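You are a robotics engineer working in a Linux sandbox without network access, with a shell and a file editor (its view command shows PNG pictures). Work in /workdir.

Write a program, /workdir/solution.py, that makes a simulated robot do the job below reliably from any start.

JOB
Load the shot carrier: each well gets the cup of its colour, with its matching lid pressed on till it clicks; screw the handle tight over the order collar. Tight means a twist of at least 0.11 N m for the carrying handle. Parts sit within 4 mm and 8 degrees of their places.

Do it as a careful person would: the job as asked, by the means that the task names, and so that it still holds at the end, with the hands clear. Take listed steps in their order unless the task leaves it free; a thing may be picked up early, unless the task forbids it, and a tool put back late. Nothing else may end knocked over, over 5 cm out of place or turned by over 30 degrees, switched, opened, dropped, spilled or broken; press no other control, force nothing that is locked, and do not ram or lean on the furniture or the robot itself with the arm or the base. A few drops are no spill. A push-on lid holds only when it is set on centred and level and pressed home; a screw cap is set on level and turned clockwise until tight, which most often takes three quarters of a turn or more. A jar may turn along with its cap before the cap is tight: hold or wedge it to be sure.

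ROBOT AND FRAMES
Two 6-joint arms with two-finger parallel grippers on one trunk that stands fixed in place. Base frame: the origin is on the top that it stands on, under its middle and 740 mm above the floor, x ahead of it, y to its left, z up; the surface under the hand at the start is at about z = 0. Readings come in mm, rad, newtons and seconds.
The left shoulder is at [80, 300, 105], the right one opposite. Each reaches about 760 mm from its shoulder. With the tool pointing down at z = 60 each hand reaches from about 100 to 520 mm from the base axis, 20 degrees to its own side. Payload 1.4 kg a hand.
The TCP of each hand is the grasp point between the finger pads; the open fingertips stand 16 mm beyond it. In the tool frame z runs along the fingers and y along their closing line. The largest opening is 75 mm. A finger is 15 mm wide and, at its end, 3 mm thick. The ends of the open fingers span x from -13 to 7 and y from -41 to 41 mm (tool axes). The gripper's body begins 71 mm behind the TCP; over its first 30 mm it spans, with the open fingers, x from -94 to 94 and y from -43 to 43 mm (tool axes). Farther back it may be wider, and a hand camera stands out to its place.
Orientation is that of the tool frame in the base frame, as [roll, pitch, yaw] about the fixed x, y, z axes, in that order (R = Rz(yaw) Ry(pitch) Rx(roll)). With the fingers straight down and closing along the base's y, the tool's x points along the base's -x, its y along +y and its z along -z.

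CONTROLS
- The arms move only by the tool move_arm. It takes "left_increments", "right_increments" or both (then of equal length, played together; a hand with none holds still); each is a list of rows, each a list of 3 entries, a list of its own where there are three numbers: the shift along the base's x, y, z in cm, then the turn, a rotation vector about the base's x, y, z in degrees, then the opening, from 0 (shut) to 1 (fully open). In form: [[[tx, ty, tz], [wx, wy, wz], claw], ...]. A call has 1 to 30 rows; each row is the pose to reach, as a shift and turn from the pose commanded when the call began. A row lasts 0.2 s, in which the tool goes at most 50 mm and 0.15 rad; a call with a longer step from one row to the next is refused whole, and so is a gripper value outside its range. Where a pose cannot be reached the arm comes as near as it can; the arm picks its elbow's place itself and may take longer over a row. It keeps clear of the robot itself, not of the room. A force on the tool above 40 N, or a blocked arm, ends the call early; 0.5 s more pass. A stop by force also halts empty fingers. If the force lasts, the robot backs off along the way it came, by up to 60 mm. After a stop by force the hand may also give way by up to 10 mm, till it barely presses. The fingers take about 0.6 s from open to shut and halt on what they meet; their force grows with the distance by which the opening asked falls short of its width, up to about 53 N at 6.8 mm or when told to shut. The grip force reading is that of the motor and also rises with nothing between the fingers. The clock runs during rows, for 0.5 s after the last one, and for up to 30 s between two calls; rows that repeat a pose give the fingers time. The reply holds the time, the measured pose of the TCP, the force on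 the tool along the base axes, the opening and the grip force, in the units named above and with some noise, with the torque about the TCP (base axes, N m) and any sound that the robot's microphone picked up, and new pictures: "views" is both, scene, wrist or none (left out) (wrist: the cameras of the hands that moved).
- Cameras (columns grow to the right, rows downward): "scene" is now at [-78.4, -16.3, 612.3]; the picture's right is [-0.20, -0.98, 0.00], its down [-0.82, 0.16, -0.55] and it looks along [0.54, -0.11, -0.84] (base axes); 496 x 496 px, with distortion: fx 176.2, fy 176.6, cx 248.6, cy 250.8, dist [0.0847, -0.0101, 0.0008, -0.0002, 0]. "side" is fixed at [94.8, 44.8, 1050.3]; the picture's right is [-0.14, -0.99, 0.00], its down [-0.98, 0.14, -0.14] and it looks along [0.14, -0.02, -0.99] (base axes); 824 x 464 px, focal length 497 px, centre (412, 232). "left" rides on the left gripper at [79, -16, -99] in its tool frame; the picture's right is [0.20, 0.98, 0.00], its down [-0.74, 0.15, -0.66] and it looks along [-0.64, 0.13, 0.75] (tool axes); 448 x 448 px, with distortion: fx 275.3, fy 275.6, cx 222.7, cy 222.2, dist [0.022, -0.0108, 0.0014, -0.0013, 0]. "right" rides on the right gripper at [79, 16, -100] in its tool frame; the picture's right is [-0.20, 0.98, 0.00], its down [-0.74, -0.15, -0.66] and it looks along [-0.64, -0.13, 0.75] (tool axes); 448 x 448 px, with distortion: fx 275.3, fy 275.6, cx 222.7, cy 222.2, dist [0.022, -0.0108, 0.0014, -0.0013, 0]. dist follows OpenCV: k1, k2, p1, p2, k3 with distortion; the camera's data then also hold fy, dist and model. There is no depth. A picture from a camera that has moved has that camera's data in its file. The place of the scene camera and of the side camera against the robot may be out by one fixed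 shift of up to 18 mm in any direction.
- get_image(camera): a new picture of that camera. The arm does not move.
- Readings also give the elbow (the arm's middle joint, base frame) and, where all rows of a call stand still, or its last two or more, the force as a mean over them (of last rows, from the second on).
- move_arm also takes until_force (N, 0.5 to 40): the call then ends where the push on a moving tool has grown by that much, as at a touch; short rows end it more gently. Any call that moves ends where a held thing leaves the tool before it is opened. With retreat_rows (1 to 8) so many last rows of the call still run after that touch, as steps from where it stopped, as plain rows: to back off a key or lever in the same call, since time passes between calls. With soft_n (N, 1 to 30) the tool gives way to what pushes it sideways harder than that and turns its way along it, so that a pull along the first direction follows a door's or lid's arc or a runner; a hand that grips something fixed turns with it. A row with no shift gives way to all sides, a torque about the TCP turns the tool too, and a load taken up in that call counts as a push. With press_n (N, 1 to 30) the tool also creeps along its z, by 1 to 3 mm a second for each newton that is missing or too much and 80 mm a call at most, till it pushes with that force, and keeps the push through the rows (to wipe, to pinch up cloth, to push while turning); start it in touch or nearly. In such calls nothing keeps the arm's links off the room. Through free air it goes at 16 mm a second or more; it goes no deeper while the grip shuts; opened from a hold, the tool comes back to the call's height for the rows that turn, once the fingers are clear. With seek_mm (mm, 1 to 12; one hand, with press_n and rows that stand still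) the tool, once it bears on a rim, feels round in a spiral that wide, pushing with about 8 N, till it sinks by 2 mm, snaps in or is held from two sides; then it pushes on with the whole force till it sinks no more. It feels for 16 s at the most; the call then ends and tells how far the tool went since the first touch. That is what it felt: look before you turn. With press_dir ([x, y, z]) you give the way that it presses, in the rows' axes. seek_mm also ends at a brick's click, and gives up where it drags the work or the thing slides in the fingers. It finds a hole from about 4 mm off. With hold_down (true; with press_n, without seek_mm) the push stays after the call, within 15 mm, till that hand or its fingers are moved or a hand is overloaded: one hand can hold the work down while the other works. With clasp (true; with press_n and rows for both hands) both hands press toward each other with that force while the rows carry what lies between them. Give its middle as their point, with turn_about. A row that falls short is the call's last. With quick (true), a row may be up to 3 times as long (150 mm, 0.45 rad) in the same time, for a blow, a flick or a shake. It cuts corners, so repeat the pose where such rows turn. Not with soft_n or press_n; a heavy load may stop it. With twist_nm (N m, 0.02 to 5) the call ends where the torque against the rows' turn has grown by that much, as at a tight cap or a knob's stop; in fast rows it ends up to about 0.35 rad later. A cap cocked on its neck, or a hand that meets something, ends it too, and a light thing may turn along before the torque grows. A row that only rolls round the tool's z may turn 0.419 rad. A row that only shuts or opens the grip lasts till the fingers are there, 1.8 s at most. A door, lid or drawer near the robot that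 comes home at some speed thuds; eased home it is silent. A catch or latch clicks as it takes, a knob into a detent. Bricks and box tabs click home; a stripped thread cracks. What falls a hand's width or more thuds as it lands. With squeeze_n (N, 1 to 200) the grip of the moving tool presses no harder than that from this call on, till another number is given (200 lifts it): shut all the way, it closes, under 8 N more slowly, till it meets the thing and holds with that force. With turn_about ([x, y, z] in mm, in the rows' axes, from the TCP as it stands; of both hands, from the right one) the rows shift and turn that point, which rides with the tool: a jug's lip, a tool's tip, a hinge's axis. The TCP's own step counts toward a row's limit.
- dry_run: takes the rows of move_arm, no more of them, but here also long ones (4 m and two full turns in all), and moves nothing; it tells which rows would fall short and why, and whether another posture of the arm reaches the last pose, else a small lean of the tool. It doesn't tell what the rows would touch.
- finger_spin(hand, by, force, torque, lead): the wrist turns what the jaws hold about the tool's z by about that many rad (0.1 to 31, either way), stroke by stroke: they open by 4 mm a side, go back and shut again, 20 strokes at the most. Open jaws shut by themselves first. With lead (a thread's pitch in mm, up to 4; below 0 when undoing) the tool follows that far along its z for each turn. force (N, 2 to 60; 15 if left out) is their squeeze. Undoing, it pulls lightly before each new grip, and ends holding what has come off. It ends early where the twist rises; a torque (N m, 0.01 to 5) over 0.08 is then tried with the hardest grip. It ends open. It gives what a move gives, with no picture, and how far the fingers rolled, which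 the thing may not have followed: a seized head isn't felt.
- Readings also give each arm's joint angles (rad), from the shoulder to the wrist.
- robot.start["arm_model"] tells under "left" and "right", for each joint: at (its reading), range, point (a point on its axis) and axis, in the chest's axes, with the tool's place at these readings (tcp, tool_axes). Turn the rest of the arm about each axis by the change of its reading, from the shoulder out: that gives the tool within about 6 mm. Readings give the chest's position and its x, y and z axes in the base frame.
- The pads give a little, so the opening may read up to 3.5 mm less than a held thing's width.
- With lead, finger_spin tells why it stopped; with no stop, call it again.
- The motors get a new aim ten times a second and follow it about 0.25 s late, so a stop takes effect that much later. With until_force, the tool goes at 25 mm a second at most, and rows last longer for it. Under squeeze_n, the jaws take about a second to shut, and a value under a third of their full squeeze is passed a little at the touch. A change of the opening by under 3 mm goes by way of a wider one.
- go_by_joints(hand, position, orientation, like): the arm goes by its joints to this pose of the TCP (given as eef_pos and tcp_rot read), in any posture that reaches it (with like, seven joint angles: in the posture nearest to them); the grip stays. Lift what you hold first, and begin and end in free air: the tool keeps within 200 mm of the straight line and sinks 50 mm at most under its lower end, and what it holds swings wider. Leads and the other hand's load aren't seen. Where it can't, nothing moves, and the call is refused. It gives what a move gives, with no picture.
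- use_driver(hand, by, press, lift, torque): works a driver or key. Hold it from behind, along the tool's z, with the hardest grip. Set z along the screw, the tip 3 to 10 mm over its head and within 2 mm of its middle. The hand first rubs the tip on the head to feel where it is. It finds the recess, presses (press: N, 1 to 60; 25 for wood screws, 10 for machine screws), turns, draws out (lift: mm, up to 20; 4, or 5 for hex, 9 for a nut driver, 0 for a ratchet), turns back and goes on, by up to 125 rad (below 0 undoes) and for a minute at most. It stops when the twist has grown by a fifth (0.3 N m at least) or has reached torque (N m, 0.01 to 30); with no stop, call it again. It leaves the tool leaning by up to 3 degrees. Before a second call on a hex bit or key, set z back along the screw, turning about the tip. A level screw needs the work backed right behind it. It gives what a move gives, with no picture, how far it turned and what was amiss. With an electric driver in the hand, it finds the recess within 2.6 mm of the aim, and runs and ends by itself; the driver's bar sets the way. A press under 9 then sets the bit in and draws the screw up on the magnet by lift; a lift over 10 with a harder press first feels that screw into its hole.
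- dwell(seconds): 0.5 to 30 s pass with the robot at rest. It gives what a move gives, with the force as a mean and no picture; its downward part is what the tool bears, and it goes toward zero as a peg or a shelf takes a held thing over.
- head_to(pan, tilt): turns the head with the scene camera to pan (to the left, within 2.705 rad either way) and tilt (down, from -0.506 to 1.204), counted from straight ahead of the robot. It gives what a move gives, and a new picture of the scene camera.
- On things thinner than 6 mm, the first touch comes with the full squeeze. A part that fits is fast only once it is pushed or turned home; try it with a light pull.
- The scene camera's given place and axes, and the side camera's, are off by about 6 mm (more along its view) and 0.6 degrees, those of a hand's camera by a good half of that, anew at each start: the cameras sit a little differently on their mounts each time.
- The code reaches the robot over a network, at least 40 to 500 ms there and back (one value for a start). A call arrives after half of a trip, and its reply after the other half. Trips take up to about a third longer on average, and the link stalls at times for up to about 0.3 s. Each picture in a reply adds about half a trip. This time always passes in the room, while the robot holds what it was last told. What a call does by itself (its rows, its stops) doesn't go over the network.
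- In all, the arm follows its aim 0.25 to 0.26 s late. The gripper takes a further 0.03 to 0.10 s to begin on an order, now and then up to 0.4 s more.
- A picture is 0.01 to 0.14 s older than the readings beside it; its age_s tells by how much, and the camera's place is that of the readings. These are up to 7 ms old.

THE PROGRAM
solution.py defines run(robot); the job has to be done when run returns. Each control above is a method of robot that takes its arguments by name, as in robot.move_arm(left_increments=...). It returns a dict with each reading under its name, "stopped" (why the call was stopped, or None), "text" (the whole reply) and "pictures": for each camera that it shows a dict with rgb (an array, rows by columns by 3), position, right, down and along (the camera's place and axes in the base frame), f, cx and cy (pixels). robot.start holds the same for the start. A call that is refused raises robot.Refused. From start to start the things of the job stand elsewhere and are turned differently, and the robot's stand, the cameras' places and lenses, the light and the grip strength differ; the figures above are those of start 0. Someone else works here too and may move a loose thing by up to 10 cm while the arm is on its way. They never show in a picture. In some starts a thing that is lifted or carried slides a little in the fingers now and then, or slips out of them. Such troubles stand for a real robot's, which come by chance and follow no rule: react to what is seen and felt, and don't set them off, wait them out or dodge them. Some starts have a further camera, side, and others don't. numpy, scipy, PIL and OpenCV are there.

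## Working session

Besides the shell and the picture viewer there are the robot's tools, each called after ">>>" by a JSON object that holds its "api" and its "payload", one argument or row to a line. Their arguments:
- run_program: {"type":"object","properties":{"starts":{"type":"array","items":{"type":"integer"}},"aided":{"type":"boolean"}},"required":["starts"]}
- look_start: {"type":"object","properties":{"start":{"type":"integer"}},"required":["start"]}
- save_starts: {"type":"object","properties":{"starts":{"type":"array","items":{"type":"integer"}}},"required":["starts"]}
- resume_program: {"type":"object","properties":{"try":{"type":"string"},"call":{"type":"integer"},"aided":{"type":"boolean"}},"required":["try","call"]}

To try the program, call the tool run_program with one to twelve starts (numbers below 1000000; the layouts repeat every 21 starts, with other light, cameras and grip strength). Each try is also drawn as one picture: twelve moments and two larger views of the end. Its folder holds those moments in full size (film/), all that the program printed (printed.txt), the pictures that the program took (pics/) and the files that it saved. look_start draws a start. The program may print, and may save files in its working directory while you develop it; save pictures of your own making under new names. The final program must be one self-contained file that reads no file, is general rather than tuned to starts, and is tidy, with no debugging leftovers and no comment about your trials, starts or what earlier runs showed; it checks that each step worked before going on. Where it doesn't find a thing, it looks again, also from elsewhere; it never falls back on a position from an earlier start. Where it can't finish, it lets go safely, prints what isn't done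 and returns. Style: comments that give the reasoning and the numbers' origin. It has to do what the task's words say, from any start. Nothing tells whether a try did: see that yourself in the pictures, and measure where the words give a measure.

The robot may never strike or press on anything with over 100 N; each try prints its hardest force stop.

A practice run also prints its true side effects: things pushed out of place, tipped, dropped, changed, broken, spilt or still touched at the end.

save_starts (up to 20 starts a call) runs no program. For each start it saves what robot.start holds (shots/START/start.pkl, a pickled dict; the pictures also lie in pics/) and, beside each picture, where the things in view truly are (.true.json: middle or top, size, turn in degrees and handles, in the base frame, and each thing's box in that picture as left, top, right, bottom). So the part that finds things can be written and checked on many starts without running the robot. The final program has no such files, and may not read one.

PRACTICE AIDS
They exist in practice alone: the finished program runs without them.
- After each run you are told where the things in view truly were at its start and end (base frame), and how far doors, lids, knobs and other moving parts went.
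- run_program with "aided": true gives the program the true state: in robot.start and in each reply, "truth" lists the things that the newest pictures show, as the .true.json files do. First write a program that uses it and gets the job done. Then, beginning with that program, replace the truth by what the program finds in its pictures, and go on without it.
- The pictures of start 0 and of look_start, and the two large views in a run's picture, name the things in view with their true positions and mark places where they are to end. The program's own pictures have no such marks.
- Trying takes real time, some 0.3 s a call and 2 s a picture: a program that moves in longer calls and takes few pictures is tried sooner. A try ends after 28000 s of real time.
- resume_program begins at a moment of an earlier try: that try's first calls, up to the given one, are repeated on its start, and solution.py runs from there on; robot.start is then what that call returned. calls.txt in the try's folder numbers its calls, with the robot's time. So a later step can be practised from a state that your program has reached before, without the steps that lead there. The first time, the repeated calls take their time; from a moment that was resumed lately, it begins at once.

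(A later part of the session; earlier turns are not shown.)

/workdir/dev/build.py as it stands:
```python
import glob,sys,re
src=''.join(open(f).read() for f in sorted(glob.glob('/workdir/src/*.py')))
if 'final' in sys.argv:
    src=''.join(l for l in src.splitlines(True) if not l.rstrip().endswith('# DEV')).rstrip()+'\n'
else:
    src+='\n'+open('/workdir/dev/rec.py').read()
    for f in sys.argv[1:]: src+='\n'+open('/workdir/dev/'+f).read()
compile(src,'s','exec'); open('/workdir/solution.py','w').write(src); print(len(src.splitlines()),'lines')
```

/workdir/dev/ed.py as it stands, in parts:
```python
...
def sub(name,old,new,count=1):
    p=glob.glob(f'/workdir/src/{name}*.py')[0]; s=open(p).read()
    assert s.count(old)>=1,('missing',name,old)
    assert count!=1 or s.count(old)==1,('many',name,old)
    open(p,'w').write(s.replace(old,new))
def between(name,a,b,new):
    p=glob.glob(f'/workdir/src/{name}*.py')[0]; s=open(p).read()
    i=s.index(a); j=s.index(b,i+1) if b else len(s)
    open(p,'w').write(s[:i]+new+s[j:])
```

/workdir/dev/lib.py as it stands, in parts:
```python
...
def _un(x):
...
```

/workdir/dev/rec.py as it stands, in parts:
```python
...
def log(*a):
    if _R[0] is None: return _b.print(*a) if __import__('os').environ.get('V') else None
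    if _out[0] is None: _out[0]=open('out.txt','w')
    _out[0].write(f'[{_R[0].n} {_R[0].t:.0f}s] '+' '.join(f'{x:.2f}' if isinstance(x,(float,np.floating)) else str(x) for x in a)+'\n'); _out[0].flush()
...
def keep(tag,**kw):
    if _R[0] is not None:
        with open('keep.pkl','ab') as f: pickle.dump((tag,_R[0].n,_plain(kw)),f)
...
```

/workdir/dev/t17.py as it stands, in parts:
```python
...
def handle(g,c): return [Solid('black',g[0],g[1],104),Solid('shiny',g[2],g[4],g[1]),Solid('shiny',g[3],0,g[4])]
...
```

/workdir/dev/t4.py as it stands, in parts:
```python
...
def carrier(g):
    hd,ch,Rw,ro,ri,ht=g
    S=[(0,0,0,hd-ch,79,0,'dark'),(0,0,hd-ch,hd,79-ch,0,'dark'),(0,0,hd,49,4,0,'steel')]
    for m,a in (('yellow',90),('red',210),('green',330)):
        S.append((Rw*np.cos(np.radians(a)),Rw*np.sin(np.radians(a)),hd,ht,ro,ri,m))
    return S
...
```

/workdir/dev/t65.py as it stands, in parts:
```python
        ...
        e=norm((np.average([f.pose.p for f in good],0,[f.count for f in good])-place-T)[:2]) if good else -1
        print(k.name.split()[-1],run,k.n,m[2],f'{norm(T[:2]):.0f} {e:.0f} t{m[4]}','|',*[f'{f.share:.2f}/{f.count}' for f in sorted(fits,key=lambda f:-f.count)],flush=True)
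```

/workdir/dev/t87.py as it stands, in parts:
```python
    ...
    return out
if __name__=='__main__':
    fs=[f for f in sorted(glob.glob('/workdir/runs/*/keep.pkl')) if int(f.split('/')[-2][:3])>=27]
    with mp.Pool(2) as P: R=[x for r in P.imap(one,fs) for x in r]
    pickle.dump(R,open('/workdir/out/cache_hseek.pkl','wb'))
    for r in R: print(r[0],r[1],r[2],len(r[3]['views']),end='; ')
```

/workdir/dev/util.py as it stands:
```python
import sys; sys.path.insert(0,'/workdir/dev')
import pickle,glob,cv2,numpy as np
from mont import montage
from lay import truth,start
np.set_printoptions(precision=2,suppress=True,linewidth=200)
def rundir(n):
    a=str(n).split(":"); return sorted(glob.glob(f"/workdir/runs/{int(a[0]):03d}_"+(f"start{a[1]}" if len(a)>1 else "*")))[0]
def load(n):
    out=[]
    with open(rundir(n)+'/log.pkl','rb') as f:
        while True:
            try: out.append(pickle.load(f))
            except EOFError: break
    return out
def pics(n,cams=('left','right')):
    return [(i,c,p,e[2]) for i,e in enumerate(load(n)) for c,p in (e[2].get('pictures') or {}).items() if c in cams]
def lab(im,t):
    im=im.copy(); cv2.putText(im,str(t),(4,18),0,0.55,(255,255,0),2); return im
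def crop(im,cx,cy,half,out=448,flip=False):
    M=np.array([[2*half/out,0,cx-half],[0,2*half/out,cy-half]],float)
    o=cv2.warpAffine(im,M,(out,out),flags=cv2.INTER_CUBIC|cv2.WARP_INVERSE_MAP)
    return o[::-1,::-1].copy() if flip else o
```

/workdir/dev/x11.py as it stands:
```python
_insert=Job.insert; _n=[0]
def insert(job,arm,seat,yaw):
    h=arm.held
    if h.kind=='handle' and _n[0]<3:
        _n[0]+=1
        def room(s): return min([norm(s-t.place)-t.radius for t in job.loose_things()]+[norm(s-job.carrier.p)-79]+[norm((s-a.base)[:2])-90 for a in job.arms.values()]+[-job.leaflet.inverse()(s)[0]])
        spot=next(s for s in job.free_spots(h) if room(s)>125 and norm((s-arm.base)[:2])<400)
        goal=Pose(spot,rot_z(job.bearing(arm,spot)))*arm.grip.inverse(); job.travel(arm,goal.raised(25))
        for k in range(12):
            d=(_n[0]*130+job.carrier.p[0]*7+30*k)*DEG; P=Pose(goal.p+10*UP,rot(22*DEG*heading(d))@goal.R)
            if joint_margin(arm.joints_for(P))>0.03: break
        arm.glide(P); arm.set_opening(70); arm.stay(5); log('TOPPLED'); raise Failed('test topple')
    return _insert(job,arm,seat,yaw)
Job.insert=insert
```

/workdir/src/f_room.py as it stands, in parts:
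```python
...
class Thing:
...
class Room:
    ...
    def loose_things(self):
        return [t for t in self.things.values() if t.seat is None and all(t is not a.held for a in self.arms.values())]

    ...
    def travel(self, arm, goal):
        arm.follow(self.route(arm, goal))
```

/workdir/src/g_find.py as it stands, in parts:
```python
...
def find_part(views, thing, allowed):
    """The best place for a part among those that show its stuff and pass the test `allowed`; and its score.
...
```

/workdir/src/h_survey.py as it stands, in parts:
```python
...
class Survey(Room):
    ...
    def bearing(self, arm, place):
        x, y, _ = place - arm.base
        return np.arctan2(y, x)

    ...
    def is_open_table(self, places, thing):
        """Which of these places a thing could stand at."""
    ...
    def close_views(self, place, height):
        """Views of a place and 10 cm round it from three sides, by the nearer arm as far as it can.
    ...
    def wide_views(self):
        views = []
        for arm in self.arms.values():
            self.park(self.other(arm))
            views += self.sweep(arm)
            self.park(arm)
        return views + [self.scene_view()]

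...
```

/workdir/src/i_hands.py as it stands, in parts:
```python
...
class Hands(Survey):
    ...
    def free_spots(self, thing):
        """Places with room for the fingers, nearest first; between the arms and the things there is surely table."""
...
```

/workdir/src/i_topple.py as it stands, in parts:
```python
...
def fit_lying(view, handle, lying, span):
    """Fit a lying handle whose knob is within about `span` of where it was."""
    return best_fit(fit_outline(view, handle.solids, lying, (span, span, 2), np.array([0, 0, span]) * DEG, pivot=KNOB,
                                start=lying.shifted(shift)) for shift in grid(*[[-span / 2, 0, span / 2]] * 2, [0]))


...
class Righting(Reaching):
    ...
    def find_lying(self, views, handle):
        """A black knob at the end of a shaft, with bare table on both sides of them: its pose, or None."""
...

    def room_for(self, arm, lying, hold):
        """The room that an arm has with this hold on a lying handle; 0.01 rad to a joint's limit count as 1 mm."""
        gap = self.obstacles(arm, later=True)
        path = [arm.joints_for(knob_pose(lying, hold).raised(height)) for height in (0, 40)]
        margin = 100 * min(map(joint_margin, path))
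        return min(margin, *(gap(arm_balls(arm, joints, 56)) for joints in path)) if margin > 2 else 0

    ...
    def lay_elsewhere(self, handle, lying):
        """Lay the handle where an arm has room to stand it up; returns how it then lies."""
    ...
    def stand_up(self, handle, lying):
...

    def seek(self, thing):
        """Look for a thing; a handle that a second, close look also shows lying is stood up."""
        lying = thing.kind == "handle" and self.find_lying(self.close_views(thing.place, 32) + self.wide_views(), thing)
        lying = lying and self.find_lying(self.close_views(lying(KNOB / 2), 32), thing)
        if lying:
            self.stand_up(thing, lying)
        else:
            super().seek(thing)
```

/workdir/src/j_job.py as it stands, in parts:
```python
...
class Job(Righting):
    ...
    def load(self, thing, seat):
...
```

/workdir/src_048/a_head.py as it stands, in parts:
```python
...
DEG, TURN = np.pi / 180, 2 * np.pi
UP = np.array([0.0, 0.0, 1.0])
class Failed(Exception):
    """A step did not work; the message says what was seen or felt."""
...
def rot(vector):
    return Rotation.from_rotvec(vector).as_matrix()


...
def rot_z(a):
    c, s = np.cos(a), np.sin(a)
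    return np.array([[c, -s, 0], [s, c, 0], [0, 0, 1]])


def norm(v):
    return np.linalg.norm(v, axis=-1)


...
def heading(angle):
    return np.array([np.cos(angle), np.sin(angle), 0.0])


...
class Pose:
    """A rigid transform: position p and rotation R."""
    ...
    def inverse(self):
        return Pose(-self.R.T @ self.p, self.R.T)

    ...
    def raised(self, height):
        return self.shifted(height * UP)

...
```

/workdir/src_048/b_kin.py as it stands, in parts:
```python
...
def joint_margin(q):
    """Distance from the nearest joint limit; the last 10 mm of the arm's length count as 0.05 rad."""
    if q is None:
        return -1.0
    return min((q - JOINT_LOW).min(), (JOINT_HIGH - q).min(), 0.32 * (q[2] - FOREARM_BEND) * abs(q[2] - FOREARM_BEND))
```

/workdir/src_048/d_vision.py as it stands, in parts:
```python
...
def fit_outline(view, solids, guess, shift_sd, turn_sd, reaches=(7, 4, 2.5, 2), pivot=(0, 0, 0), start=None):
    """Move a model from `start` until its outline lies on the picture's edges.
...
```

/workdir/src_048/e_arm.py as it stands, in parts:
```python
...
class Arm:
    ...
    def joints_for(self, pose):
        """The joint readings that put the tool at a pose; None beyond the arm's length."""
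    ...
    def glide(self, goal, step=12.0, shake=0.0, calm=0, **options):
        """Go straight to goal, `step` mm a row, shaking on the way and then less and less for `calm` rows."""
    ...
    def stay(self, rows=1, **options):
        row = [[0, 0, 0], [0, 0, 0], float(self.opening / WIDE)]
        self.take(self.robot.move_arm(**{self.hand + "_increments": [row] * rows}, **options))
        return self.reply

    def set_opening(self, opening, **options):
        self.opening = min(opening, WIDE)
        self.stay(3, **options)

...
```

```bash
cd /workdir/dev; cat > t88.py <<'E'
from lib import *
import multiprocessing as mp, os, time, lib
lib.true_rel=lambda n:None
R=pickle.load(open('/workdir/out/cache_hseek.pkl','rb'))
def one(i):
    run,tag,n,kw=R[i]
    if not 0<len(kw['views'])<6: return None
    try:
        k=lib._un(kw); job=k['job']; job.__class__=Job; h=job.things.get('handle') or Thing('handle',None,[0,0,0])
        views=k['views']
        lib.SURE=0.3
        l=job.find_lying(views,h); s=job.lying_score
        lib.SURE=0.78
        fits=[fit_lying(v,h,l,10) for v in views] if l else []
        place,score=find_part(views,h,lambda p: job.is_open_table(p,h))
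        ups=[fit_outline(v,h.solids,Pose(place),(8,8,2),0) for v in views]
        return f"{run[:3]}:{run[9:]} {tag[:4]} {n} L{s:.2f} "+' '.join(f"{f.share:.2f}/{f.count}" for f in fits)+f" | U{score:.2f} "+' '.join(f"{f.share:.2f}/{f.count}" for f in ups)
    except Exception as e: return run+repr(e)[:60]
if __name__=='__main__':
    with mp.Pool(2) as P:
        for r in P.imap(one,range(len(R))):
            if r: print(r,flush=True)
E
time python3 t88.py > ../out/t88.txt; awk '{s=substr($4,2)+0; if (s>0.75) print}' ../out/t88.txt | grep -v "^050.*seek" | cut -c1-110
```

```text
027:106 seek 231 L0.78 0.24/8 0.24/16 0.52/23 | U0.77 0.89/40 0.91/40 0.90/62
027:109 seek 317 L0.94 0.54/37 0.69/49 1.00/29 | U0.49 0.30/48 0.00/0 0.00/0
027:109 seek 344 L0.77 0.48/85 0.48/85 0.38/47 | U0.54 0.16/25 0.19/30 0.15/21
027:109 seek 352 L0.88 0.31/41 0.49/42 0.48/81 | U0.62 0.23/23 0.00/0 0.00/0
027:109 seek 358 L0.81 0.22/29 0.21/29 0.24/30 | U0.49 0.00/0 0.10/2 0.00/0
027:109 seek 375 L0.95 0.57/39 0.62/43 1.00/28 | U0.47 0.12/19 0.00/0 0.00/0
027:109 seek 401 L0.89 0.31/56 0.40/77 0.49/69 | U0.49 0.10/16 0.00/0 0.13/9
027:109 seek 409 L0.76 0.00/0 0.00/0 0.83/24 | U0.52 0.00/0 0.00/0 0.00/0
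027:109 seek 417 L0.88 0.24/34 0.33/32 0.28/46 | U0.53 0.00/0 0.00/0 0.06/10
027:109 seek 434 L0.94 0.58/38 0.63/44 0.85/22 | U0.48 0.32/52 0.00/0 0.00/0
027:109 seek 460 L0.89 0.29/44 0.21/32 0.29/47 | U0.49 0.10/16 0.00/0 0.16/11
027:109 seek 468 L0.77 0.00/0 0.00/0 0.75/24 | U0.52 0.22/11 0.20/29 0.68/15
027:109 seek 500 L0.76 0.46/81 0.43/76 0.40/52 | U0.55 0.21/32 0.16/25 0.16/22
027:109 seek 508 L0.88 0.29/39 0.46/39 0.47/80 | U0.62 0.23/24 0.00/0 0.00/0
027:109 seek 514 L0.82 0.20/28 0.15/22 0.21/22 | U0.52 0.00/0 0.09/2 0.00/0
027:109 seek 540 L0.89 0.32/50 0.23/33 0.29/47 | U0.49 0.09/14 0.00/0 0.12/8
027:109 seek 548 L0.76 0.41/72 0.40/72 0.36/62 | U0.53 0.17/26 0.16/25 0.17/25
027:109 seek 556 L0.76 0.53/55 0.00/0 0.00/0 | U0.53 0.28/44 0.13/20 0.22/35
027:111 seek 73 L0.78 0.33/54 0.39/45 0.39/61 | U0.75 0.95/143 0.83/120 0.85/132
027:113 seek 70 L0.83 0.35/45 0.32/41 0.28/38 | U0.88 0.81/26 0.81/26 0.92/140
027:114 seek 59 L0.78 0.00/0 0.00/0 0.30/37 | U0.99 0.89/111 0.95/139 0.89/78
027:115 seek 57 L0.91 0.60/12 | U0.54 0.06/6
027:115 seek 227 L0.89 0.29/51 0.32/48 0.28/48 | U0.53 0.52/53 0.20/24 0.00/0
027:115 seek 236 L0.89 0.26/44 0.26/40 0.27/45 | U0.64 0.11/12 0.00/0 0.00/0
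027:115 seek 262 L0.90 0.28/34 0.34/50 0.37/52 | U0.48 0.00/0 0.00/0 0.19/31
028:120 seek 67 L0.88 0.00/0 0.30/21 0.42/43 | U0.95 0.89/165 0.92/170 0.93/176
028:122 seek 67 L0.90 0.00/0 0.35/34 0.38/33 | U1.03 0.89/166 0.91/167 0.86/154
028:123 seek 61 L0.95 0.00/0 0.16/22 0.52/17 | U1.09 0.92/158 0.88/149 0.90/157
028:124 seek 60 L0.88 0.00/0 0.23/27 0.41/30 | U1.07 0.92/176 0.91/162 0.89/161
028:125 seek 60 L0.77 0.27/19 0.00/0 0.00/0 | U0.90 0.93/171 0.92/168 0.84/159
028:127 seek 67 L0.82 0.79/60 0.74/57 0.00/0 | U0.67 0.85/44 0.84/42 0.86/63
029:127 seek 67 L0.78 0.46/26 0.49/28 0.00/0 | U0.72 0.00/0 0.00/0 0.57/42
029:43 seek 64 L0.77 0.42/31 0.33/19 0.00/0 | U0.68 0.15/25 0.15/25 0.00/0
029:64 seek 81 L0.76 0.54/27 0.49/25 0.00/0 | U0.75 0.00/0 0.00/0 0.89/63
033:134 seek 63 L0.80 0.22/34 0.20/31 0.27/45 | U0.90 0.90/43 0.88/42 0.94/179
033:135 seek 60 L0.76 0.00/0 0.00/0 0.45/61 | U0.99 0.86/139 0.91/167 0.84/103
033:141 seek 67 L0.89 0.00/0 0.53/21 0.42/43 | U0.95 0.80/148 0.88/161 0.81/153
033:190 seek 280 L0.85 0.00/0 0.27/46 0.42/53 | U0.63 0.00/0 0.17/30 0.15/12
033:190 seek 393 L0.76 0.40/64 0.40/64 0.54/27 | U0.71 0.00/0 0.00/0 0.29/37
033:190 seek 416 L1.06 0.72/126 0.72/124 0.61/105 | U0.68 0.11/17 0.09/15 0.15/8
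033:190 seek 431 L1.05 0.71/124 0.72/126 0.73/115 | U0.72 0.12/16 0.12/16 0.14/9
033:190 seek 446 L1.05 0.69/120 0.67/117 0.73/117 | U0.71 0.09/12 0.09/13 0.11/7
033:190 seek 461 L1.05 0.68/118 0.68/119 0.69/110 | U0.71 0.11/14 0.11/15 0.08/6
033:190 seek 477 L1.02 0.70/97 0.70/122 0.70/121 0.73/110 | U0.53 0.00/0 0.09/13 0.09/14 0.07/8
033:190 seek 493 L1.02 0.79/113 0.67/116 0.66/114 0.69/110 | U0.53 0.00/0 0.15/23 0.13/20 0.06/7
034:143 seek 67 L0.92 0.00/0 0.25/21 0.41/31 | U1.04 0.89/168 0.91/168 0.88/159
034:146 seek 61 L0.76 0.22/17 0.00/0 0.00/0 | U0.96 0.89/162 0.85/152 0.84/157
034:155 seek 67 L0.94 0.00/0 0.34/29 | U1.07 0.84/131 0.91/137
034:155 seek 260 L0.81 0.00/0 0.00/0 0.00/0 0.24/16 | U1.05 0.89/137 0.88/126 0.97/146 0.92/161
034:190 seek 82 L0.87 0.22/15 0.00/0 0.42/17 | U0.60 0.00/0 0.00/0 0.71/80
034:211 seek 69 L0.93 0.35/11 0.00/0 | U1.01 0.94/72 0.96/96
034:232 seek 55 L0.91 0.00/0 0.36/43 | U1.00 0.93/115 0.87/125
044:1007 seek 186 L0.76 0.24/18 0.00/0 0.00/0 | U0.97 0.91/167 0.85/153 0.85/158
045:1007 seek 74 L0.76 0.22/17 0.00/0 0.00/0 | U0.96 0.92/169 0.83/149 0.85/157
045:2035 seek 61 L0.89 0.00/0 0.32/35 0.47/30 | U1.07 0.87/166 0.90/162 0.90/162
045:2055 seek 80 L0.97 0.00/0 0.18/23 0.32/33 | U1.09 0.92/146 0.86/150 0.87/151
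046:2014 seek 61 L0.92 0.00/0 0.25/27 0.43/26 | U1.08 0.85/159 0.92/168 0.81/145
046:2015 seek 76 L0.76 0.25/25 0.00/0 0.00/0 | U0.97 0.92/171 0.89/161 0.88/162
049:3010 find 83 L1.06 0.59/118 0.74/144 0.69/125 | U0.72 0.00/0 0.11/14 0.00/0
049:3010 find 118 L1.08 0.66/131 0.71/139 0.70/125 | U0.71 0.00/0 0.32/6 0.00/0
049:3010 find 153 L1.07 0.68/135 0.69/135 0.71/127 | U0.71 0.00/0 0.16/7 0.00/0
049:3021 find 95 L1.09 0.63/113 0.71/137 0.72/142 | U0.67 0.19/32 0.00/0 0.02/2
049:3021 find 130 L1.08 0.73/135 0.73/141 0.74/148 | U0.69 0.19/32 0.00/0 0.01/1
049:3021 find 165 L1.09 0.71/130 0.70/135 0.75/149 | U0.69 0.17/29 0.00/0 0.02/2
050:3010 find 362 L1.08 0.66/114 0.63/109 0.62/104 | U0.69 0.00/0 0.12/16 0.00/0
050:3010 find 441 L1.08 0.65/114 0.65/111 0.62/105 | U0.68 0.00/0 0.12/16 0.00/0
050:3010 find 523 L1.08 0.61/106 0.69/119 0.65/110 | U0.69 0.00/0 0.12/16 0.00/0
050:3010 find 603 L1.07 0.66/115 0.67/115 0.62/104 | U0.69 0.00/0 0.13/17 0.00/0
050:3010 find 682 L1.07 0.65/112 0.66/113 0.55/94 | U0.69 0.00/0 0.13/17 0.00/0
050:3010 find 755 L1.08 0.66/115 0.65/112 0.57/95 | U0.69 0.00/0 0.12/16 0.00/0
050:3015 find 318 L1.09 0.60/115 0.66/116 0.59/108 | U0.66 0.00/0 0.22/28 0.11/7
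050:3015 find 432 L1.09 0.66/114 0.63/107 0.60/102 | U0.71 0.00/0 0.17/21 0.00/0
050:3015 find 550 L1.09 0.67/132 0.76/149 0.62/116 | U0.68 0.11/16 0.00/0 0.00/0
050:3015 find 630 L1.09 0.72/143 0.73/143 0.62/117 | U0.69 0.10/15 0.00/0 0.00/0
050:3015 find 709 L1.09 0.67/133 0.79/155 0.61/114 | U0.67 0.11/15 0.00/0 0.00/0
050:3015 find 789 L1.08 0.68/134 0.71/139 0.65/123 | U0.67 0.10/14 0.00/0 0.00/0
050:3021 find 390 L1.09 0.57/90 0.64/123 0.69/134 | U0.57 0.00/0 0.00/0 0.22/29
050:3021 find 506 L1.09 0.60/105 0.73/141 0.71/136 | U0.65 0.12/5 0.00/0 0.00/0
050:3021 find 614 L1.09 0.57/100 0.71/123 0.57/100 | U0.65 0.00/0 0.18/13 0.00/0
real	1m41.294s
user	3m9.700s
sys	0m5.366s
```

```bash
cd /workdir/dev; cat > e.py <<'E'
from ed import *
between('i_t','    def seek(self, thing):',None,'''    def seek(self, thing):
        """Look for a thing; a handle that stands nowhere but lies on the table is stood up."""
        try:
            super().seek(thing)
        except Failed:
            lying = self.seek_lying(thing) if thing.kind == "handle" else None
            if lying is None:
                raise
            self.stand_up(thing, lying)


''')
sub('i_t','''    def room_for(self''','''    def seek_lying(self, handle):
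        """How the handle lies, if two close views show its outline: it gives 90 edges or more, other dark things up to 60."""
        rough = self.find_lying(self.close_views(handle.place, 32) + self.wide_views(), handle)
        views = self.close_views(rough(KNOB / 2), 32) if rough else []
        lying = self.find_lying(views, handle) if views else None
        fits = [fit_lying(view, handle, lying, 10) for view in views if lying]
        log("seek lying", [(round(f.share, 2), f.count) for f in fits])  # DEV
        keep("find lying", views=views, job=self)  # DEV
        return lying if sum(fit.share > 0.52 and fit.count > 75 for fit in fits) >= 2 else None

    def room_for(self''')
E
python3 e.py; python3 build.py x11.py; cat ../src/f_room.py; cat ../src/e_arm.py
```

```text
2108 lines
# ---------------------------------------------------------------------------- keeping clear

# Radius and height of the upright cylinder that holds each kind of thing.
BULK = {"cup": (25.0, CUP_HEIGHT), "lid": (28.0, LID_HEIGHT), "collar": (13.5, COLLAR_HEIGHT),
        "handle": (16.0, HANDLE_HEIGHT), "stand": (27.0, 20.0)}
LEAFLET_HALF, LEAFLET_LENGTH, LEAFLET_SLOPE, LEAFLET_TO_WALL = 210.0, 297.0, 63 * DEG, 210.0
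# The head's mast with its clamp, and the arms' feet with their plates: x, y, radius, top.
FIXTURES = [(0, 0, 25, 560), (0, 0, 58, 45)] + [(60, side * y, 45, top) for side in (-1, 1)
                                                for y, top in ((230, 12), (300, 60), (370, 12))]


class Thing:
    def __init__(self, kind, colour, place):
        self.kind, self.colour, self.place = kind, colour, np.array(place, float)
        self.name = f"{colour} {kind}" if colour else kind
        self.solids = part_solids(kind, colour)
        self.radius, self.height = BULK[kind]
        self.berth = self.radius + 8 * (kind == "handle")  # the handle topples at a touch
        self.seat = None  # its foot in the carrier's frame, once it is loaded
        self.turned, self.twists = 0.0, [0.0]  # how far it has been screwed on, and the torques felt on the way
        self.fastened = False  # pressed on till it clicked, or screwed tight


@functools.lru_cache(None)
def hand_balls(hand, opening):
    """Balls (x, y, z, radius) in the tool frame that cover fingers, gripper body and camera."""
    balls = [(x, side * max(20, opening / 2 + 8), -88, 22) for x in (-75, -45, -15) for side in (-1, 0, 1)]
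    balls += [(-44, 0, -125, 42), (35, -10 * SIDE[hand], -115, 22), (81, -16 * SIDE[hand], -104, 25)]
    for z, back, thickness in ((13, -8, 4), (5, -14, 5), (-5, -21, 7), (-17, -30, 10), (-30, -40, 14),
                               (-45, -51, 18), (-60, -70, 26)):
        r = thickness / 2
        balls += [(x, side * (opening / 2 + r), z, r) for side in (-1, 1) for x in np.linspace(back + r, 8 - r, 4)]
    return np.array(balls)


def arm_balls(arm, joints, opening, load=None):
    """The same for the whole arm in the working frame; load is a thing and its pose in the tool frame."""
    pose = arm.pose_at(joints)
    ideal, (shoulder, elbow, corner, wrist, hub) = chain(arm.hand, joints + arm.error[:6])
    links = np.vstack([hub, np.linspace(wrist, corner, 6), np.linspace(elbow, shoulder, 6)]) + pose.p - ideal.p
    balls = hand_balls(arm.hand, round(opening))
    balls = [np.c_[pose(balls[:, :3]), balls[:, 3]], np.c_[links, [40, 42, 40, 40, 40, 45, 52, 52, 45, 42, 42, 42, 55]]]
    if load:
        thing, grip = load
        rims = np.vstack([circle(r, z, 8) for r in (0.4 * thing.radius, thing.radius) for z in (0, thing.height / 2)])
        balls.insert(0, np.c_[(pose * grip)(rims), np.zeros(len(rims))])
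    return np.vstack(balls)


class Room:
    """What stands on the table, and the ways of an arm between it."""

    def __init__(self, arms):
        self.arms = arms
        self.things = {}
        self.carrier = None  # its pose
        self.wells = {}
        self.leaflet = None  # pose of the middle of its lower edge, x toward the wall
        self.random = np.random.default_rng(0)

    def fixtures(self):
        return FIXTURES + np.r_[np.mean([arm.error[8:10] for arm in self.arms.values()], axis=0), 0, 0]

    def other(self, arm):
        return next(a for a in self.arms.values() if a is not arm)

    def belongs(self, thing):
        return thing.kind != "stand" and thing.colour in (None, *self.wells)

    def loose_things(self):
        return [t for t in self.things.values() if t.seat is None and all(t is not a.held for a in self.arms.values())]

    def loaded_solids(self, but=None):
        """The carrier with what sits on it; a closed cup only hides what is behind it."""
        loaded = [t for t in self.things.values() if t.seat is not None and t is not but]
        closed = [t.colour for t in loaded if t.kind == "lid"]
        return carrier_solids(self.wells) + [s._replace(stuff="plain") if t.kind == "cup" and t.colour in closed else s
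                                             for t in loaded for s in moved_solids(t.solids, t.seat)]

    def obstacles(self, arm, spare=(), tall=False, later=False):
        """A function that gives the least distance of some balls from everything but the things in spare.

        With tall, the whole table counts as being as high as the handle, wherever that may have been put.
        With later, the other arm counts as parked.
        """
        posts = list(self.fixtures())
        posts += [(*t.place[:2], t.berth, t.place[2] + t.height) for t in self.things.values()
                  if t not in spare and not any(t is a.held for a in self.arms.values())]
        if self.carrier:
            posts += [(*self.carrier([s.x, s.y, 0])[:2], s.radius, s.top) for s in carrier_solids(self.wells)]
        posts = np.array(posts, float)
        other = self.other(arm)
        others = arm_balls(other, other.parked if later else other.joints, WIDE)
        others[:, 3] += 30  # the robot halts its arms about 20 mm from each other

        def gap(balls):
            centres, radii = balls[:-2, :3], balls[:-2, 3]  # the last two are the shoulder, which stays put
            beside = norm(centres[:, None, :2] - posts[:, :2]) - posts[:, 2]
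            above = centres[:, 2:] - posts[:, 3]
            gaps = np.where((beside > 0) & (above > 0), np.hypot(beside, above), np.maximum(beside, above)).min(1)
            gaps = np.minimum(gaps, (cdist(centres, others[:, :3]) - others[:, 3]).min(1))
            hand = centres[:-11]  # it also keeps off its own arm's shoulder, which ends at z = 200
            gaps[:-11] = np.minimum(gaps[:-11], norm(hand[:, :2] - balls[-1, :2]) - 55 + 99 * (hand[:, 2] > 200))
            # Fingers and their load may come close to the table and the leaflet; the rest of the arm may not.
            gaps = np.minimum(gaps, centres[:, 2] + (-HANDLE_HEIGHT if tall else 100 * (radii < 20)))
            if self.leaflet:
                x, y, z = self.leaflet.inverse()(centres).T
                sheet = np.max([z * np.cos(LEAFLET_SLOPE) - x * np.sin(LEAFLET_SLOPE), np.abs(y) - LEAFLET_HALF,
                                z - LEAFLET_LENGTH * np.sin(LEAFLET_SLOPE)], axis=0)
                gaps = np.minimum(gaps, np.minimum(sheet + 7 * (radii < 20), LEAFLET_TO_WALL - x) - 10)
            return (gaps - radii).min()

        return gap

    def route(self, arm, goal, effort=4):
        """Joint readings along a free way to goal; with more effort, narrower ways will do."""
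        load = (arm.held, arm.grip) if arm.held else None
        may_lean = not (arm.held and arm.held.kind == "cup")
        foot = arm_base(arm.hand) * [1, 1, 0]

        # Ways are straight in (bearing, radius, height, yaw from the bearing, tilt).
        def polar(pose):
            (x, y, z), (yaw, tilt) = pose.p - foot, yaw_and_tilt(pose.R)
            return np.array([np.arctan2(y, x), np.hypot(x, y), z, wrap(yaw - np.arctan2(y, x)), tilt])

        def joints_at(point):
            bearing, radius, height, yaw, tilt = point
            return arm.joints_for(Pose(foot + radius * heading(bearing) + height * UP, tool_axes(bearing + yaw, tilt)))

        ends = np.array([polar(arm.aim()), polar(goal)])
        scale = np.array([max(*ends[:, 1], 300), 1, 1, 300, 300])

        def spread(corners, step, ease=False):
            lengths = np.r_[0, np.cumsum(norm(np.diff(corners, axis=0) * scale))]
            shares = np.linspace(0, 1, int(lengths[-1] / step) + 4)
            if ease:
                shares = (1 - np.cos(np.pi * shares)) / 2
            return np.array([np.interp(shares * lengths[-1], lengths, c) for c in np.transpose(corners)]).T

        def leaned(point):
            while may_lean and joint_margin(joints_at(point)) < 0.06 and point[4] < 65 * DEG:
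                point = point + [0, 0, 0, 0, 4 * DEG]
            return point

        def detours(count):
            for height in (0, 100, 125, 150, 175, 200):
                for farthest in (900, 500, 440, 380, 300):
                    yield [leaned(np.array([p[0], min(p[1], farthest), max(height, p[2]), p[3], p[4]])) for p in ends]
            for _ in range(count):
                vias = ends + self.random.normal(size=(2, 5)) * [0.15, 70, 0, 0.4, 0]
                vias[:, 2] = np.maximum(ends[:, 2], self.random.uniform(80, 220, 2))
                vias[:, 4] = np.maximum(ends[:, 4], self.random.uniform(-0.7, 0.2))  # leaning back, it reaches little
                lifts = ends + self.random.uniform(0, 50, (2, 1)) * [0, 0, 1, 0, 0]
                yield [leaned(point) for point in (lifts[0], *vias, lifts[1])]

        def is_free(corners, gap, margin, at_ends):
            points = spread(corners, 18)[1:-1]
            for point in points[self.random.permutation(len(points))]:
                joints = joints_at(point)
                # The ends may lie close to things, so the gap need only grow on the way from them.
                needed = min(margin, *(at_ends - 2 + margin / 50 * norm((ends - point)[:, :2] * scale[:2])))
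                if joint_margin(joints) < 0.005 or gap(arm_balls(arm, joints, arm.width, load)) < needed:
                    return False
            return True

        for tall, margin, count in ((True, 22, 0), (False, 35, 40), (False, 20, 200), (False, 8, 400))[:effort]:
            tests = [(gap, margin, np.array([gap(arm_balls(arm, q, arm.width, load)) for q in (arm.joints, arm.reach(goal))]))
                     for gap in [self.obstacles(arm, tall=t) for t in {tall, False}]]
            for vias in detours(count):
                corners = [ends[0], *vias, ends[1]]
                if all(is_free(corners, *test) for test in tests):
                    path = [joints_at(point) for point in spread(corners, 16 if load else 22, ease=True)[1:]]
                    if all(joints is not None for joints in path):
                        return path
        raise Failed(f"no free way for the {arm.hand} arm to {goal.p.round()}")

    def travel(self, arm, goal):
        arm.follow(self.route(arm, goal))


# ---------------------------------------------------------------------------- an arm

WIDE = 75.0  # the largest opening
# Corners of a finger as (x, distance from its pad, z) in the tool frame, read off the hand pictures.
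FINGER = np.array([[8, 0, 15], [8, 3.5, 15], [-6, 0, 16], [10, 0, -74], [10, 24, -66], [-85, 0, -66]])
FINGER_APEX = np.array([6.0, 1.6, 14.0])
# A shake of about twice the joints' dead band (4 to 7 mrad), mixed so that little of it reaches the tool.
SHAKE = 0.014 * np.array([0.5, 0.6, -1, 1.5, 1, 1])
STIFFNESS = 1000.0 * np.array([80, 80, 80, 10, 10, 10])  # N mm for each rad that a joint is held from its aim
# How far an arm may be from its readings: six joint offsets, the lean and the shift of its base, its
# reach, and the turn of the camera on its mount.
ERROR_SD = np.r_[[3 * DEG] * 6, [1 * DEG] * 2, 20, 20, 5, 5, [0.35 * DEG] * 3]


class Arm:
    """Moves one arm in the working frame, correcting for what it has learned of its own errors."""

    def __init__(self, robot, hand):
        self.robot, self.hand = robot, hand
        self.error = np.zeros(len(ERROR_SD))
        self.clicks = 0
        self.take(robot.start)
        self.command = self.reading
        self.opening = WIDE
        self.parked = self.joints
        self.table = learn_table(robot.start["pictures"][hand])
        self.mount = self.reading.inverse() * View(robot.start["pictures"][hand], self.table).pose
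        self.held = None  # the thing between the fingers
        self.grasp = self.grip = None  # its pose in the tool frame: when it was taken, and as last seen

    def take(self, reply):
        self.reply = reply
        self.reading = Pose(reply[self.hand + "_eef_pos"],
                            Rotation.from_euler("xyz", reply[self.hand + "_tcp_rot"]).as_matrix())
        self.width = reply[self.hand + "_grip_width"]
        self.clicks += any(sound in str(reply.get("heard")) for sound in ("snap", "click"))
        self.joints = inverse(self.hand, self.reading)  # finer than the joint readings
        if self.joints is None:
            self.joints = np.delete(reply[self.hand + "_joint angles"], 2)

    # What the readings mean

    def pose_at(self, joints, error=None):
        """Where the tool truly is when the joints read so."""
        error = self.error if error is None else error
        pose = forward(self.hand, joints + error[:6])
        foot = arm_base(self.hand) * [1, 1, 0]
        reach = error[11] * heading(-SIDE[self.hand] * joints[0])
        return Pose(foot + error[8:11], rot_y(error[7]) @ rot_x(error[6])) * pose.shifted(reach - foot)

    def joints_for(self, pose):
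        """The joint readings that put the tool at a pose; None beyond the arm's length."""
        foot = arm_base(self.hand) * [1, 1, 0]
        base = Pose(foot + self.error[8:11], rot_y(self.error[7]) @ rot_x(self.error[6]))
        local = base.inverse() * pose
        reach = self.error[11] * unit(local(-WRIST_TO_TCP) * [1, 1, 0])
        joints = inverse(self.hand, local.shifted(foot - reach))
        return None if joints is None else joints - self.error[:6]

    @property
    def pose(self):
        return self.pose_at(self.joints)

    @property
    def base(self):
        return arm_base(self.hand) + self.error[8:11]

    # Moving

    def send(self, path, **options):
        """One move_arm call through a list of joint readings."""
        goals = [forward(self.hand, joints) for joints in path]
        rows = [[((g.p - self.command.p) / 10).tolist(), (rotvec(g.R @ self.command.R.T) / DEG).tolist(),
                 float(self.opening / WIDE)] for g in goals]
        self.take(self.robot.move_arm(**{self.hand + "_increments": rows}, **options))
        trouble = self.reply["stopped"] or next((why for key, why in self.reply.items() if "out of reach" in key), None)
        self.command = self.reading if trouble else goals[-1]
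        if trouble:
            raise Failed(f"the {self.hand} arm did not get there: {trouble}")

    def follow(self, path, elbow_step=np.inf):
        """Go through any number of joint readings, with rows put in where a step is too long for one."""
        rows = [self.aimed_joints()]
        for joints in path:
            step = forward(self.hand, rows[-1]).inverse() * forward(self.hand, joints)
            count = max(norm(step.p) / 40, norm(rotvec(step.R)) / 0.12, abs(joints[2] - rows[-1][2]) / elbow_step)
            rows += list(np.linspace(rows[-1], joints, int(count) + 2)[1:])
        for part in np.array_split(rows[1:], (len(rows) + 28) // 30):
            self.send(part)

    def creep(self, poses):
        """Go through poses near full stretch.  There 5 mm take 0.1 rad of the elbow, which in one row makes the hand bob."""
        self.follow(map(self.reach, poses), elbow_step=0.02)

    def reach(self, pose):
        joints = self.joints_for(pose)
        if joint_margin(joints) < 0:
            raise Failed(f"the {self.hand} arm does not reach {pose.p.round()}")
        return joints

    def aimed_joints(self):
        joints = inverse(self.hand, self.command)
        return self.joints if joints is None else joints

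    def aim(self):
        """The pose that the motors are now heading for."""
        return self.pose_at(self.aimed_joints())

    def bearing_down(self, pose, force):
        """The aim that pushes the held thing straight down with a force, while its seat holds the tool at pose.

        Merely aiming lower would also push outward with half that force, which tips a cup out of its well.
        """
        joints = self.reach(pose)
        levers = [(self.pose_at(joints + e)(self.grip.p) - self.pose_at(joints - e)(self.grip.p))[2] / 2e-3
                  for e in 1e-3 * np.eye(6)]
        return self.pose_at(joints - force * np.array(levers) / STIFFNESS)

    def glide(self, goal, step=12.0, shake=0.0, calm=0, **options):
        """Go straight to goal, `step` mm a row, shaking on the way and then less and less for `calm` rows."""
        start = self.aim()
        count = int(max(norm(goal.p - start.p) / step, norm(rotvec(goal.R @ start.R.T)) / 0.06)) + 1
        count = min(count, 30 - calm)
        path = [self.reach(start.toward(goal, (k + 1) / count)) for k in range(count)]
        sizes = [shake] * count + list(np.linspace(shake or 1, 0, calm))
        path += path[-1:] * calm
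        self.send([q + SHAKE * size * (-1) ** k for k, (q, size) in enumerate(zip(path, sizes))], **options)

    def settle(self, goal):
        """Come to rest at goal, in free air, to about half a millimetre."""
        self.glide(goal, calm=12)
        log("   settle", self.hand, (self.reading.p - self.command.p).round(1), (1000 * (self.joints - self.aimed_joints())).round())  # DEV
        # Free of friction, what is left between command and reading is sag, and a little chance.
        self.command = self.command.toward(self.reading, 0.6 if norm(self.reading.p - self.command.p) < 2 else 1)

    def stay(self, rows=1, **options):
        row = [[0, 0, 0], [0, 0, 0], float(self.opening / WIDE)]
        self.take(self.robot.move_arm(**{self.hand + "_increments": [row] * rows}, **options))
        return self.reply

    def set_opening(self, opening, **options):
        self.opening = min(opening, WIDE)
        self.stay(3, **options)

    def is_holding(self):
        """The pads give up to 3.5 mm, and a cup is 3 mm narrower below its rim."""
        return self.held is not None and -8 < self.width - 2 * self.held.radius < 3

    # Seeing

    def look(self, rows=1):
        """A picture by the hand's camera, placed in the working frame, with the gripper masked."""
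        view = View(self.stay(rows, views="wrist")["pictures"][self.hand], self.table)
        view.joints = self.joints
        view.pose = self.mount
        for side in (-1, 1):
            view.hide((FINGER + [0, self.width / 2, 0]) * [1, side, 1])
        view.hide([[x, y, z] for x in (-90, 0) for y in (-110, 0, 110) for z in (-64, -90)])
        view.pose = self.pose * self.mount
        return view

    def locate_camera(self, views):
        """Find the camera's place on the gripper from where the open fingertips show in its pictures."""
        # The dark fingers stay while the background changes, so each pixel's second brightest value shows them alone.
        red = np.sort([view.rgb[..., 0] for view in views], axis=0)[-2]
        view = copy.copy(views[0])
        view.pose = self.mount
        tips = np.array([(FINGER_APEX + [0, WIDE / 2, 0]) * [1, side, 1] for side in (-1, 1)])
        seen = []
        for left, top in view.project(tips).astype(int) - 35:  # 35 pixels are about 17 mm there
            patch = cv2.resize(red[top:top + 85, left:left + 70], None, fx=4, fy=4, interpolation=cv2.INTER_CUBIC)
            dark = patch < (np.percentile(patch[-20:], 5) + np.median(patch[:160])) / 2
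            labels = cv2.connectedComponents(dark.astype(np.uint8))[1]
            rows, columns = np.nonzero(labels == np.bincount(np.r_[0, labels[-1][dark[-1]]]).argmax())
            apex = rows < rows.min() + 10
            seen.append([left + (columns[apex].mean() - 1.5) / 4, top + (rows[apex].mean() - 1.5) / 4])
        across = [np.eye(3) - np.outer(ray, ray) for ray in view.rays(seen)]
        place = np.linalg.solve(sum(across), across[0] @ tips[0] + across[1] @ tips[1])
        self.tip_miss = norm(across[0] @ (tips[0] - place))  # DEV
        if norm(place - self.mount.p) < 25 and norm(across[0] @ (tips[0] - place)) < 1:  # both rays meet their tips
            self.mount = Pose(place, self.mount.R)

    def calibrate(self, sightings):
        """Fit the arm's errors to (joint readings, a landmark's pose, its pose as seen from the camera)."""
        def misses(x):
            error = x * ERROR_SD
            mount = Pose(R=rot(error[12:] - self.error[12:])) * self.mount
            rows = []
            for joints, landmark, seen in sightings:
                placed = self.pose_at(joints, error) * mount * seen
                rows.append(np.r_[(placed.p - landmark.p) / 0.6, rotvec(placed.R @ landmark.R.T) / (0.25 * DEG)])
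            return np.array(rows)

        x = self.error / ERROR_SD
        for tolerance in (np.inf, 6, 3, 3):
            now = misses(x)
            weights = np.repeat(1 / (1 + (norm(now) / tolerance) ** 2 / 6), 6)
            slopes = np.array([(misses(x + 1e-3 * e) - now).ravel() / 1e-3 for e in np.eye(len(x))])
            x = x - np.linalg.solve(slopes * weights @ slopes.T + np.eye(len(x)), slopes * weights @ now.ravel() + x)
        self.left_over = norm(misses(x))  # DEV
        self.mount = Pose(R=rot((x * ERROR_SD - self.error)[12:])) * self.mount
        self.error = x * ERROR_SD
```

```bash
cd /workdir/dev; cat > x12.py <<'E'
_insert=Job.insert; _n=[0]
def insert(job,arm,seat,yaw):
    h=arm.held
    if h.kind=='handle' and _n[0]<2:
        _n[0]+=1
        def room(s): return min([norm(s-t.place)-t.radius for t in job.loose_things()]+[norm(s-job.carrier.p)-79]+[norm((s-a.base)[:2])-90 for a in job.arms.values()]+[-job.leaflet.inverse()(s)[0]])
        spot=max((s for s in job.free_spots(h) if 200<norm((s-arm.base)[:2])<420),key=lambda s:min(room(s),125))
        goal=Pose(spot,rot_z(job.bearing(arm,spot)))*arm.grip.inverse(); job.travel(arm,goal.raised(25))
        for k in range(12):
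            d=(_n[0]*130+job.carrier.p[0]*7+30*k)*DEG; P=Pose(goal.p+10*UP,rot(22*DEG*heading(d))@goal.R)
            if joint_margin(arm.joints_for(P))>0.03: break
        arm.glide(P); arm.set_opening(70); arm.stay(5); log('TOPPLED'); raise Failed('test topple')
    return _insert(job,arm,seat,yaw)
Job.insert=insert
_stand=Job.stand_up
def stand_up(job,h,lying):
    if _n[0]==1:
        job.things.pop(h.name,None); log('FORCED lay elsewhere'); lying=job.lay_elsewhere(h,lying)
    return _stand(job,h,lying)
Job.stand_up=stand_up
E
python3 build.py x12.py
```

```text
2114 lines
```

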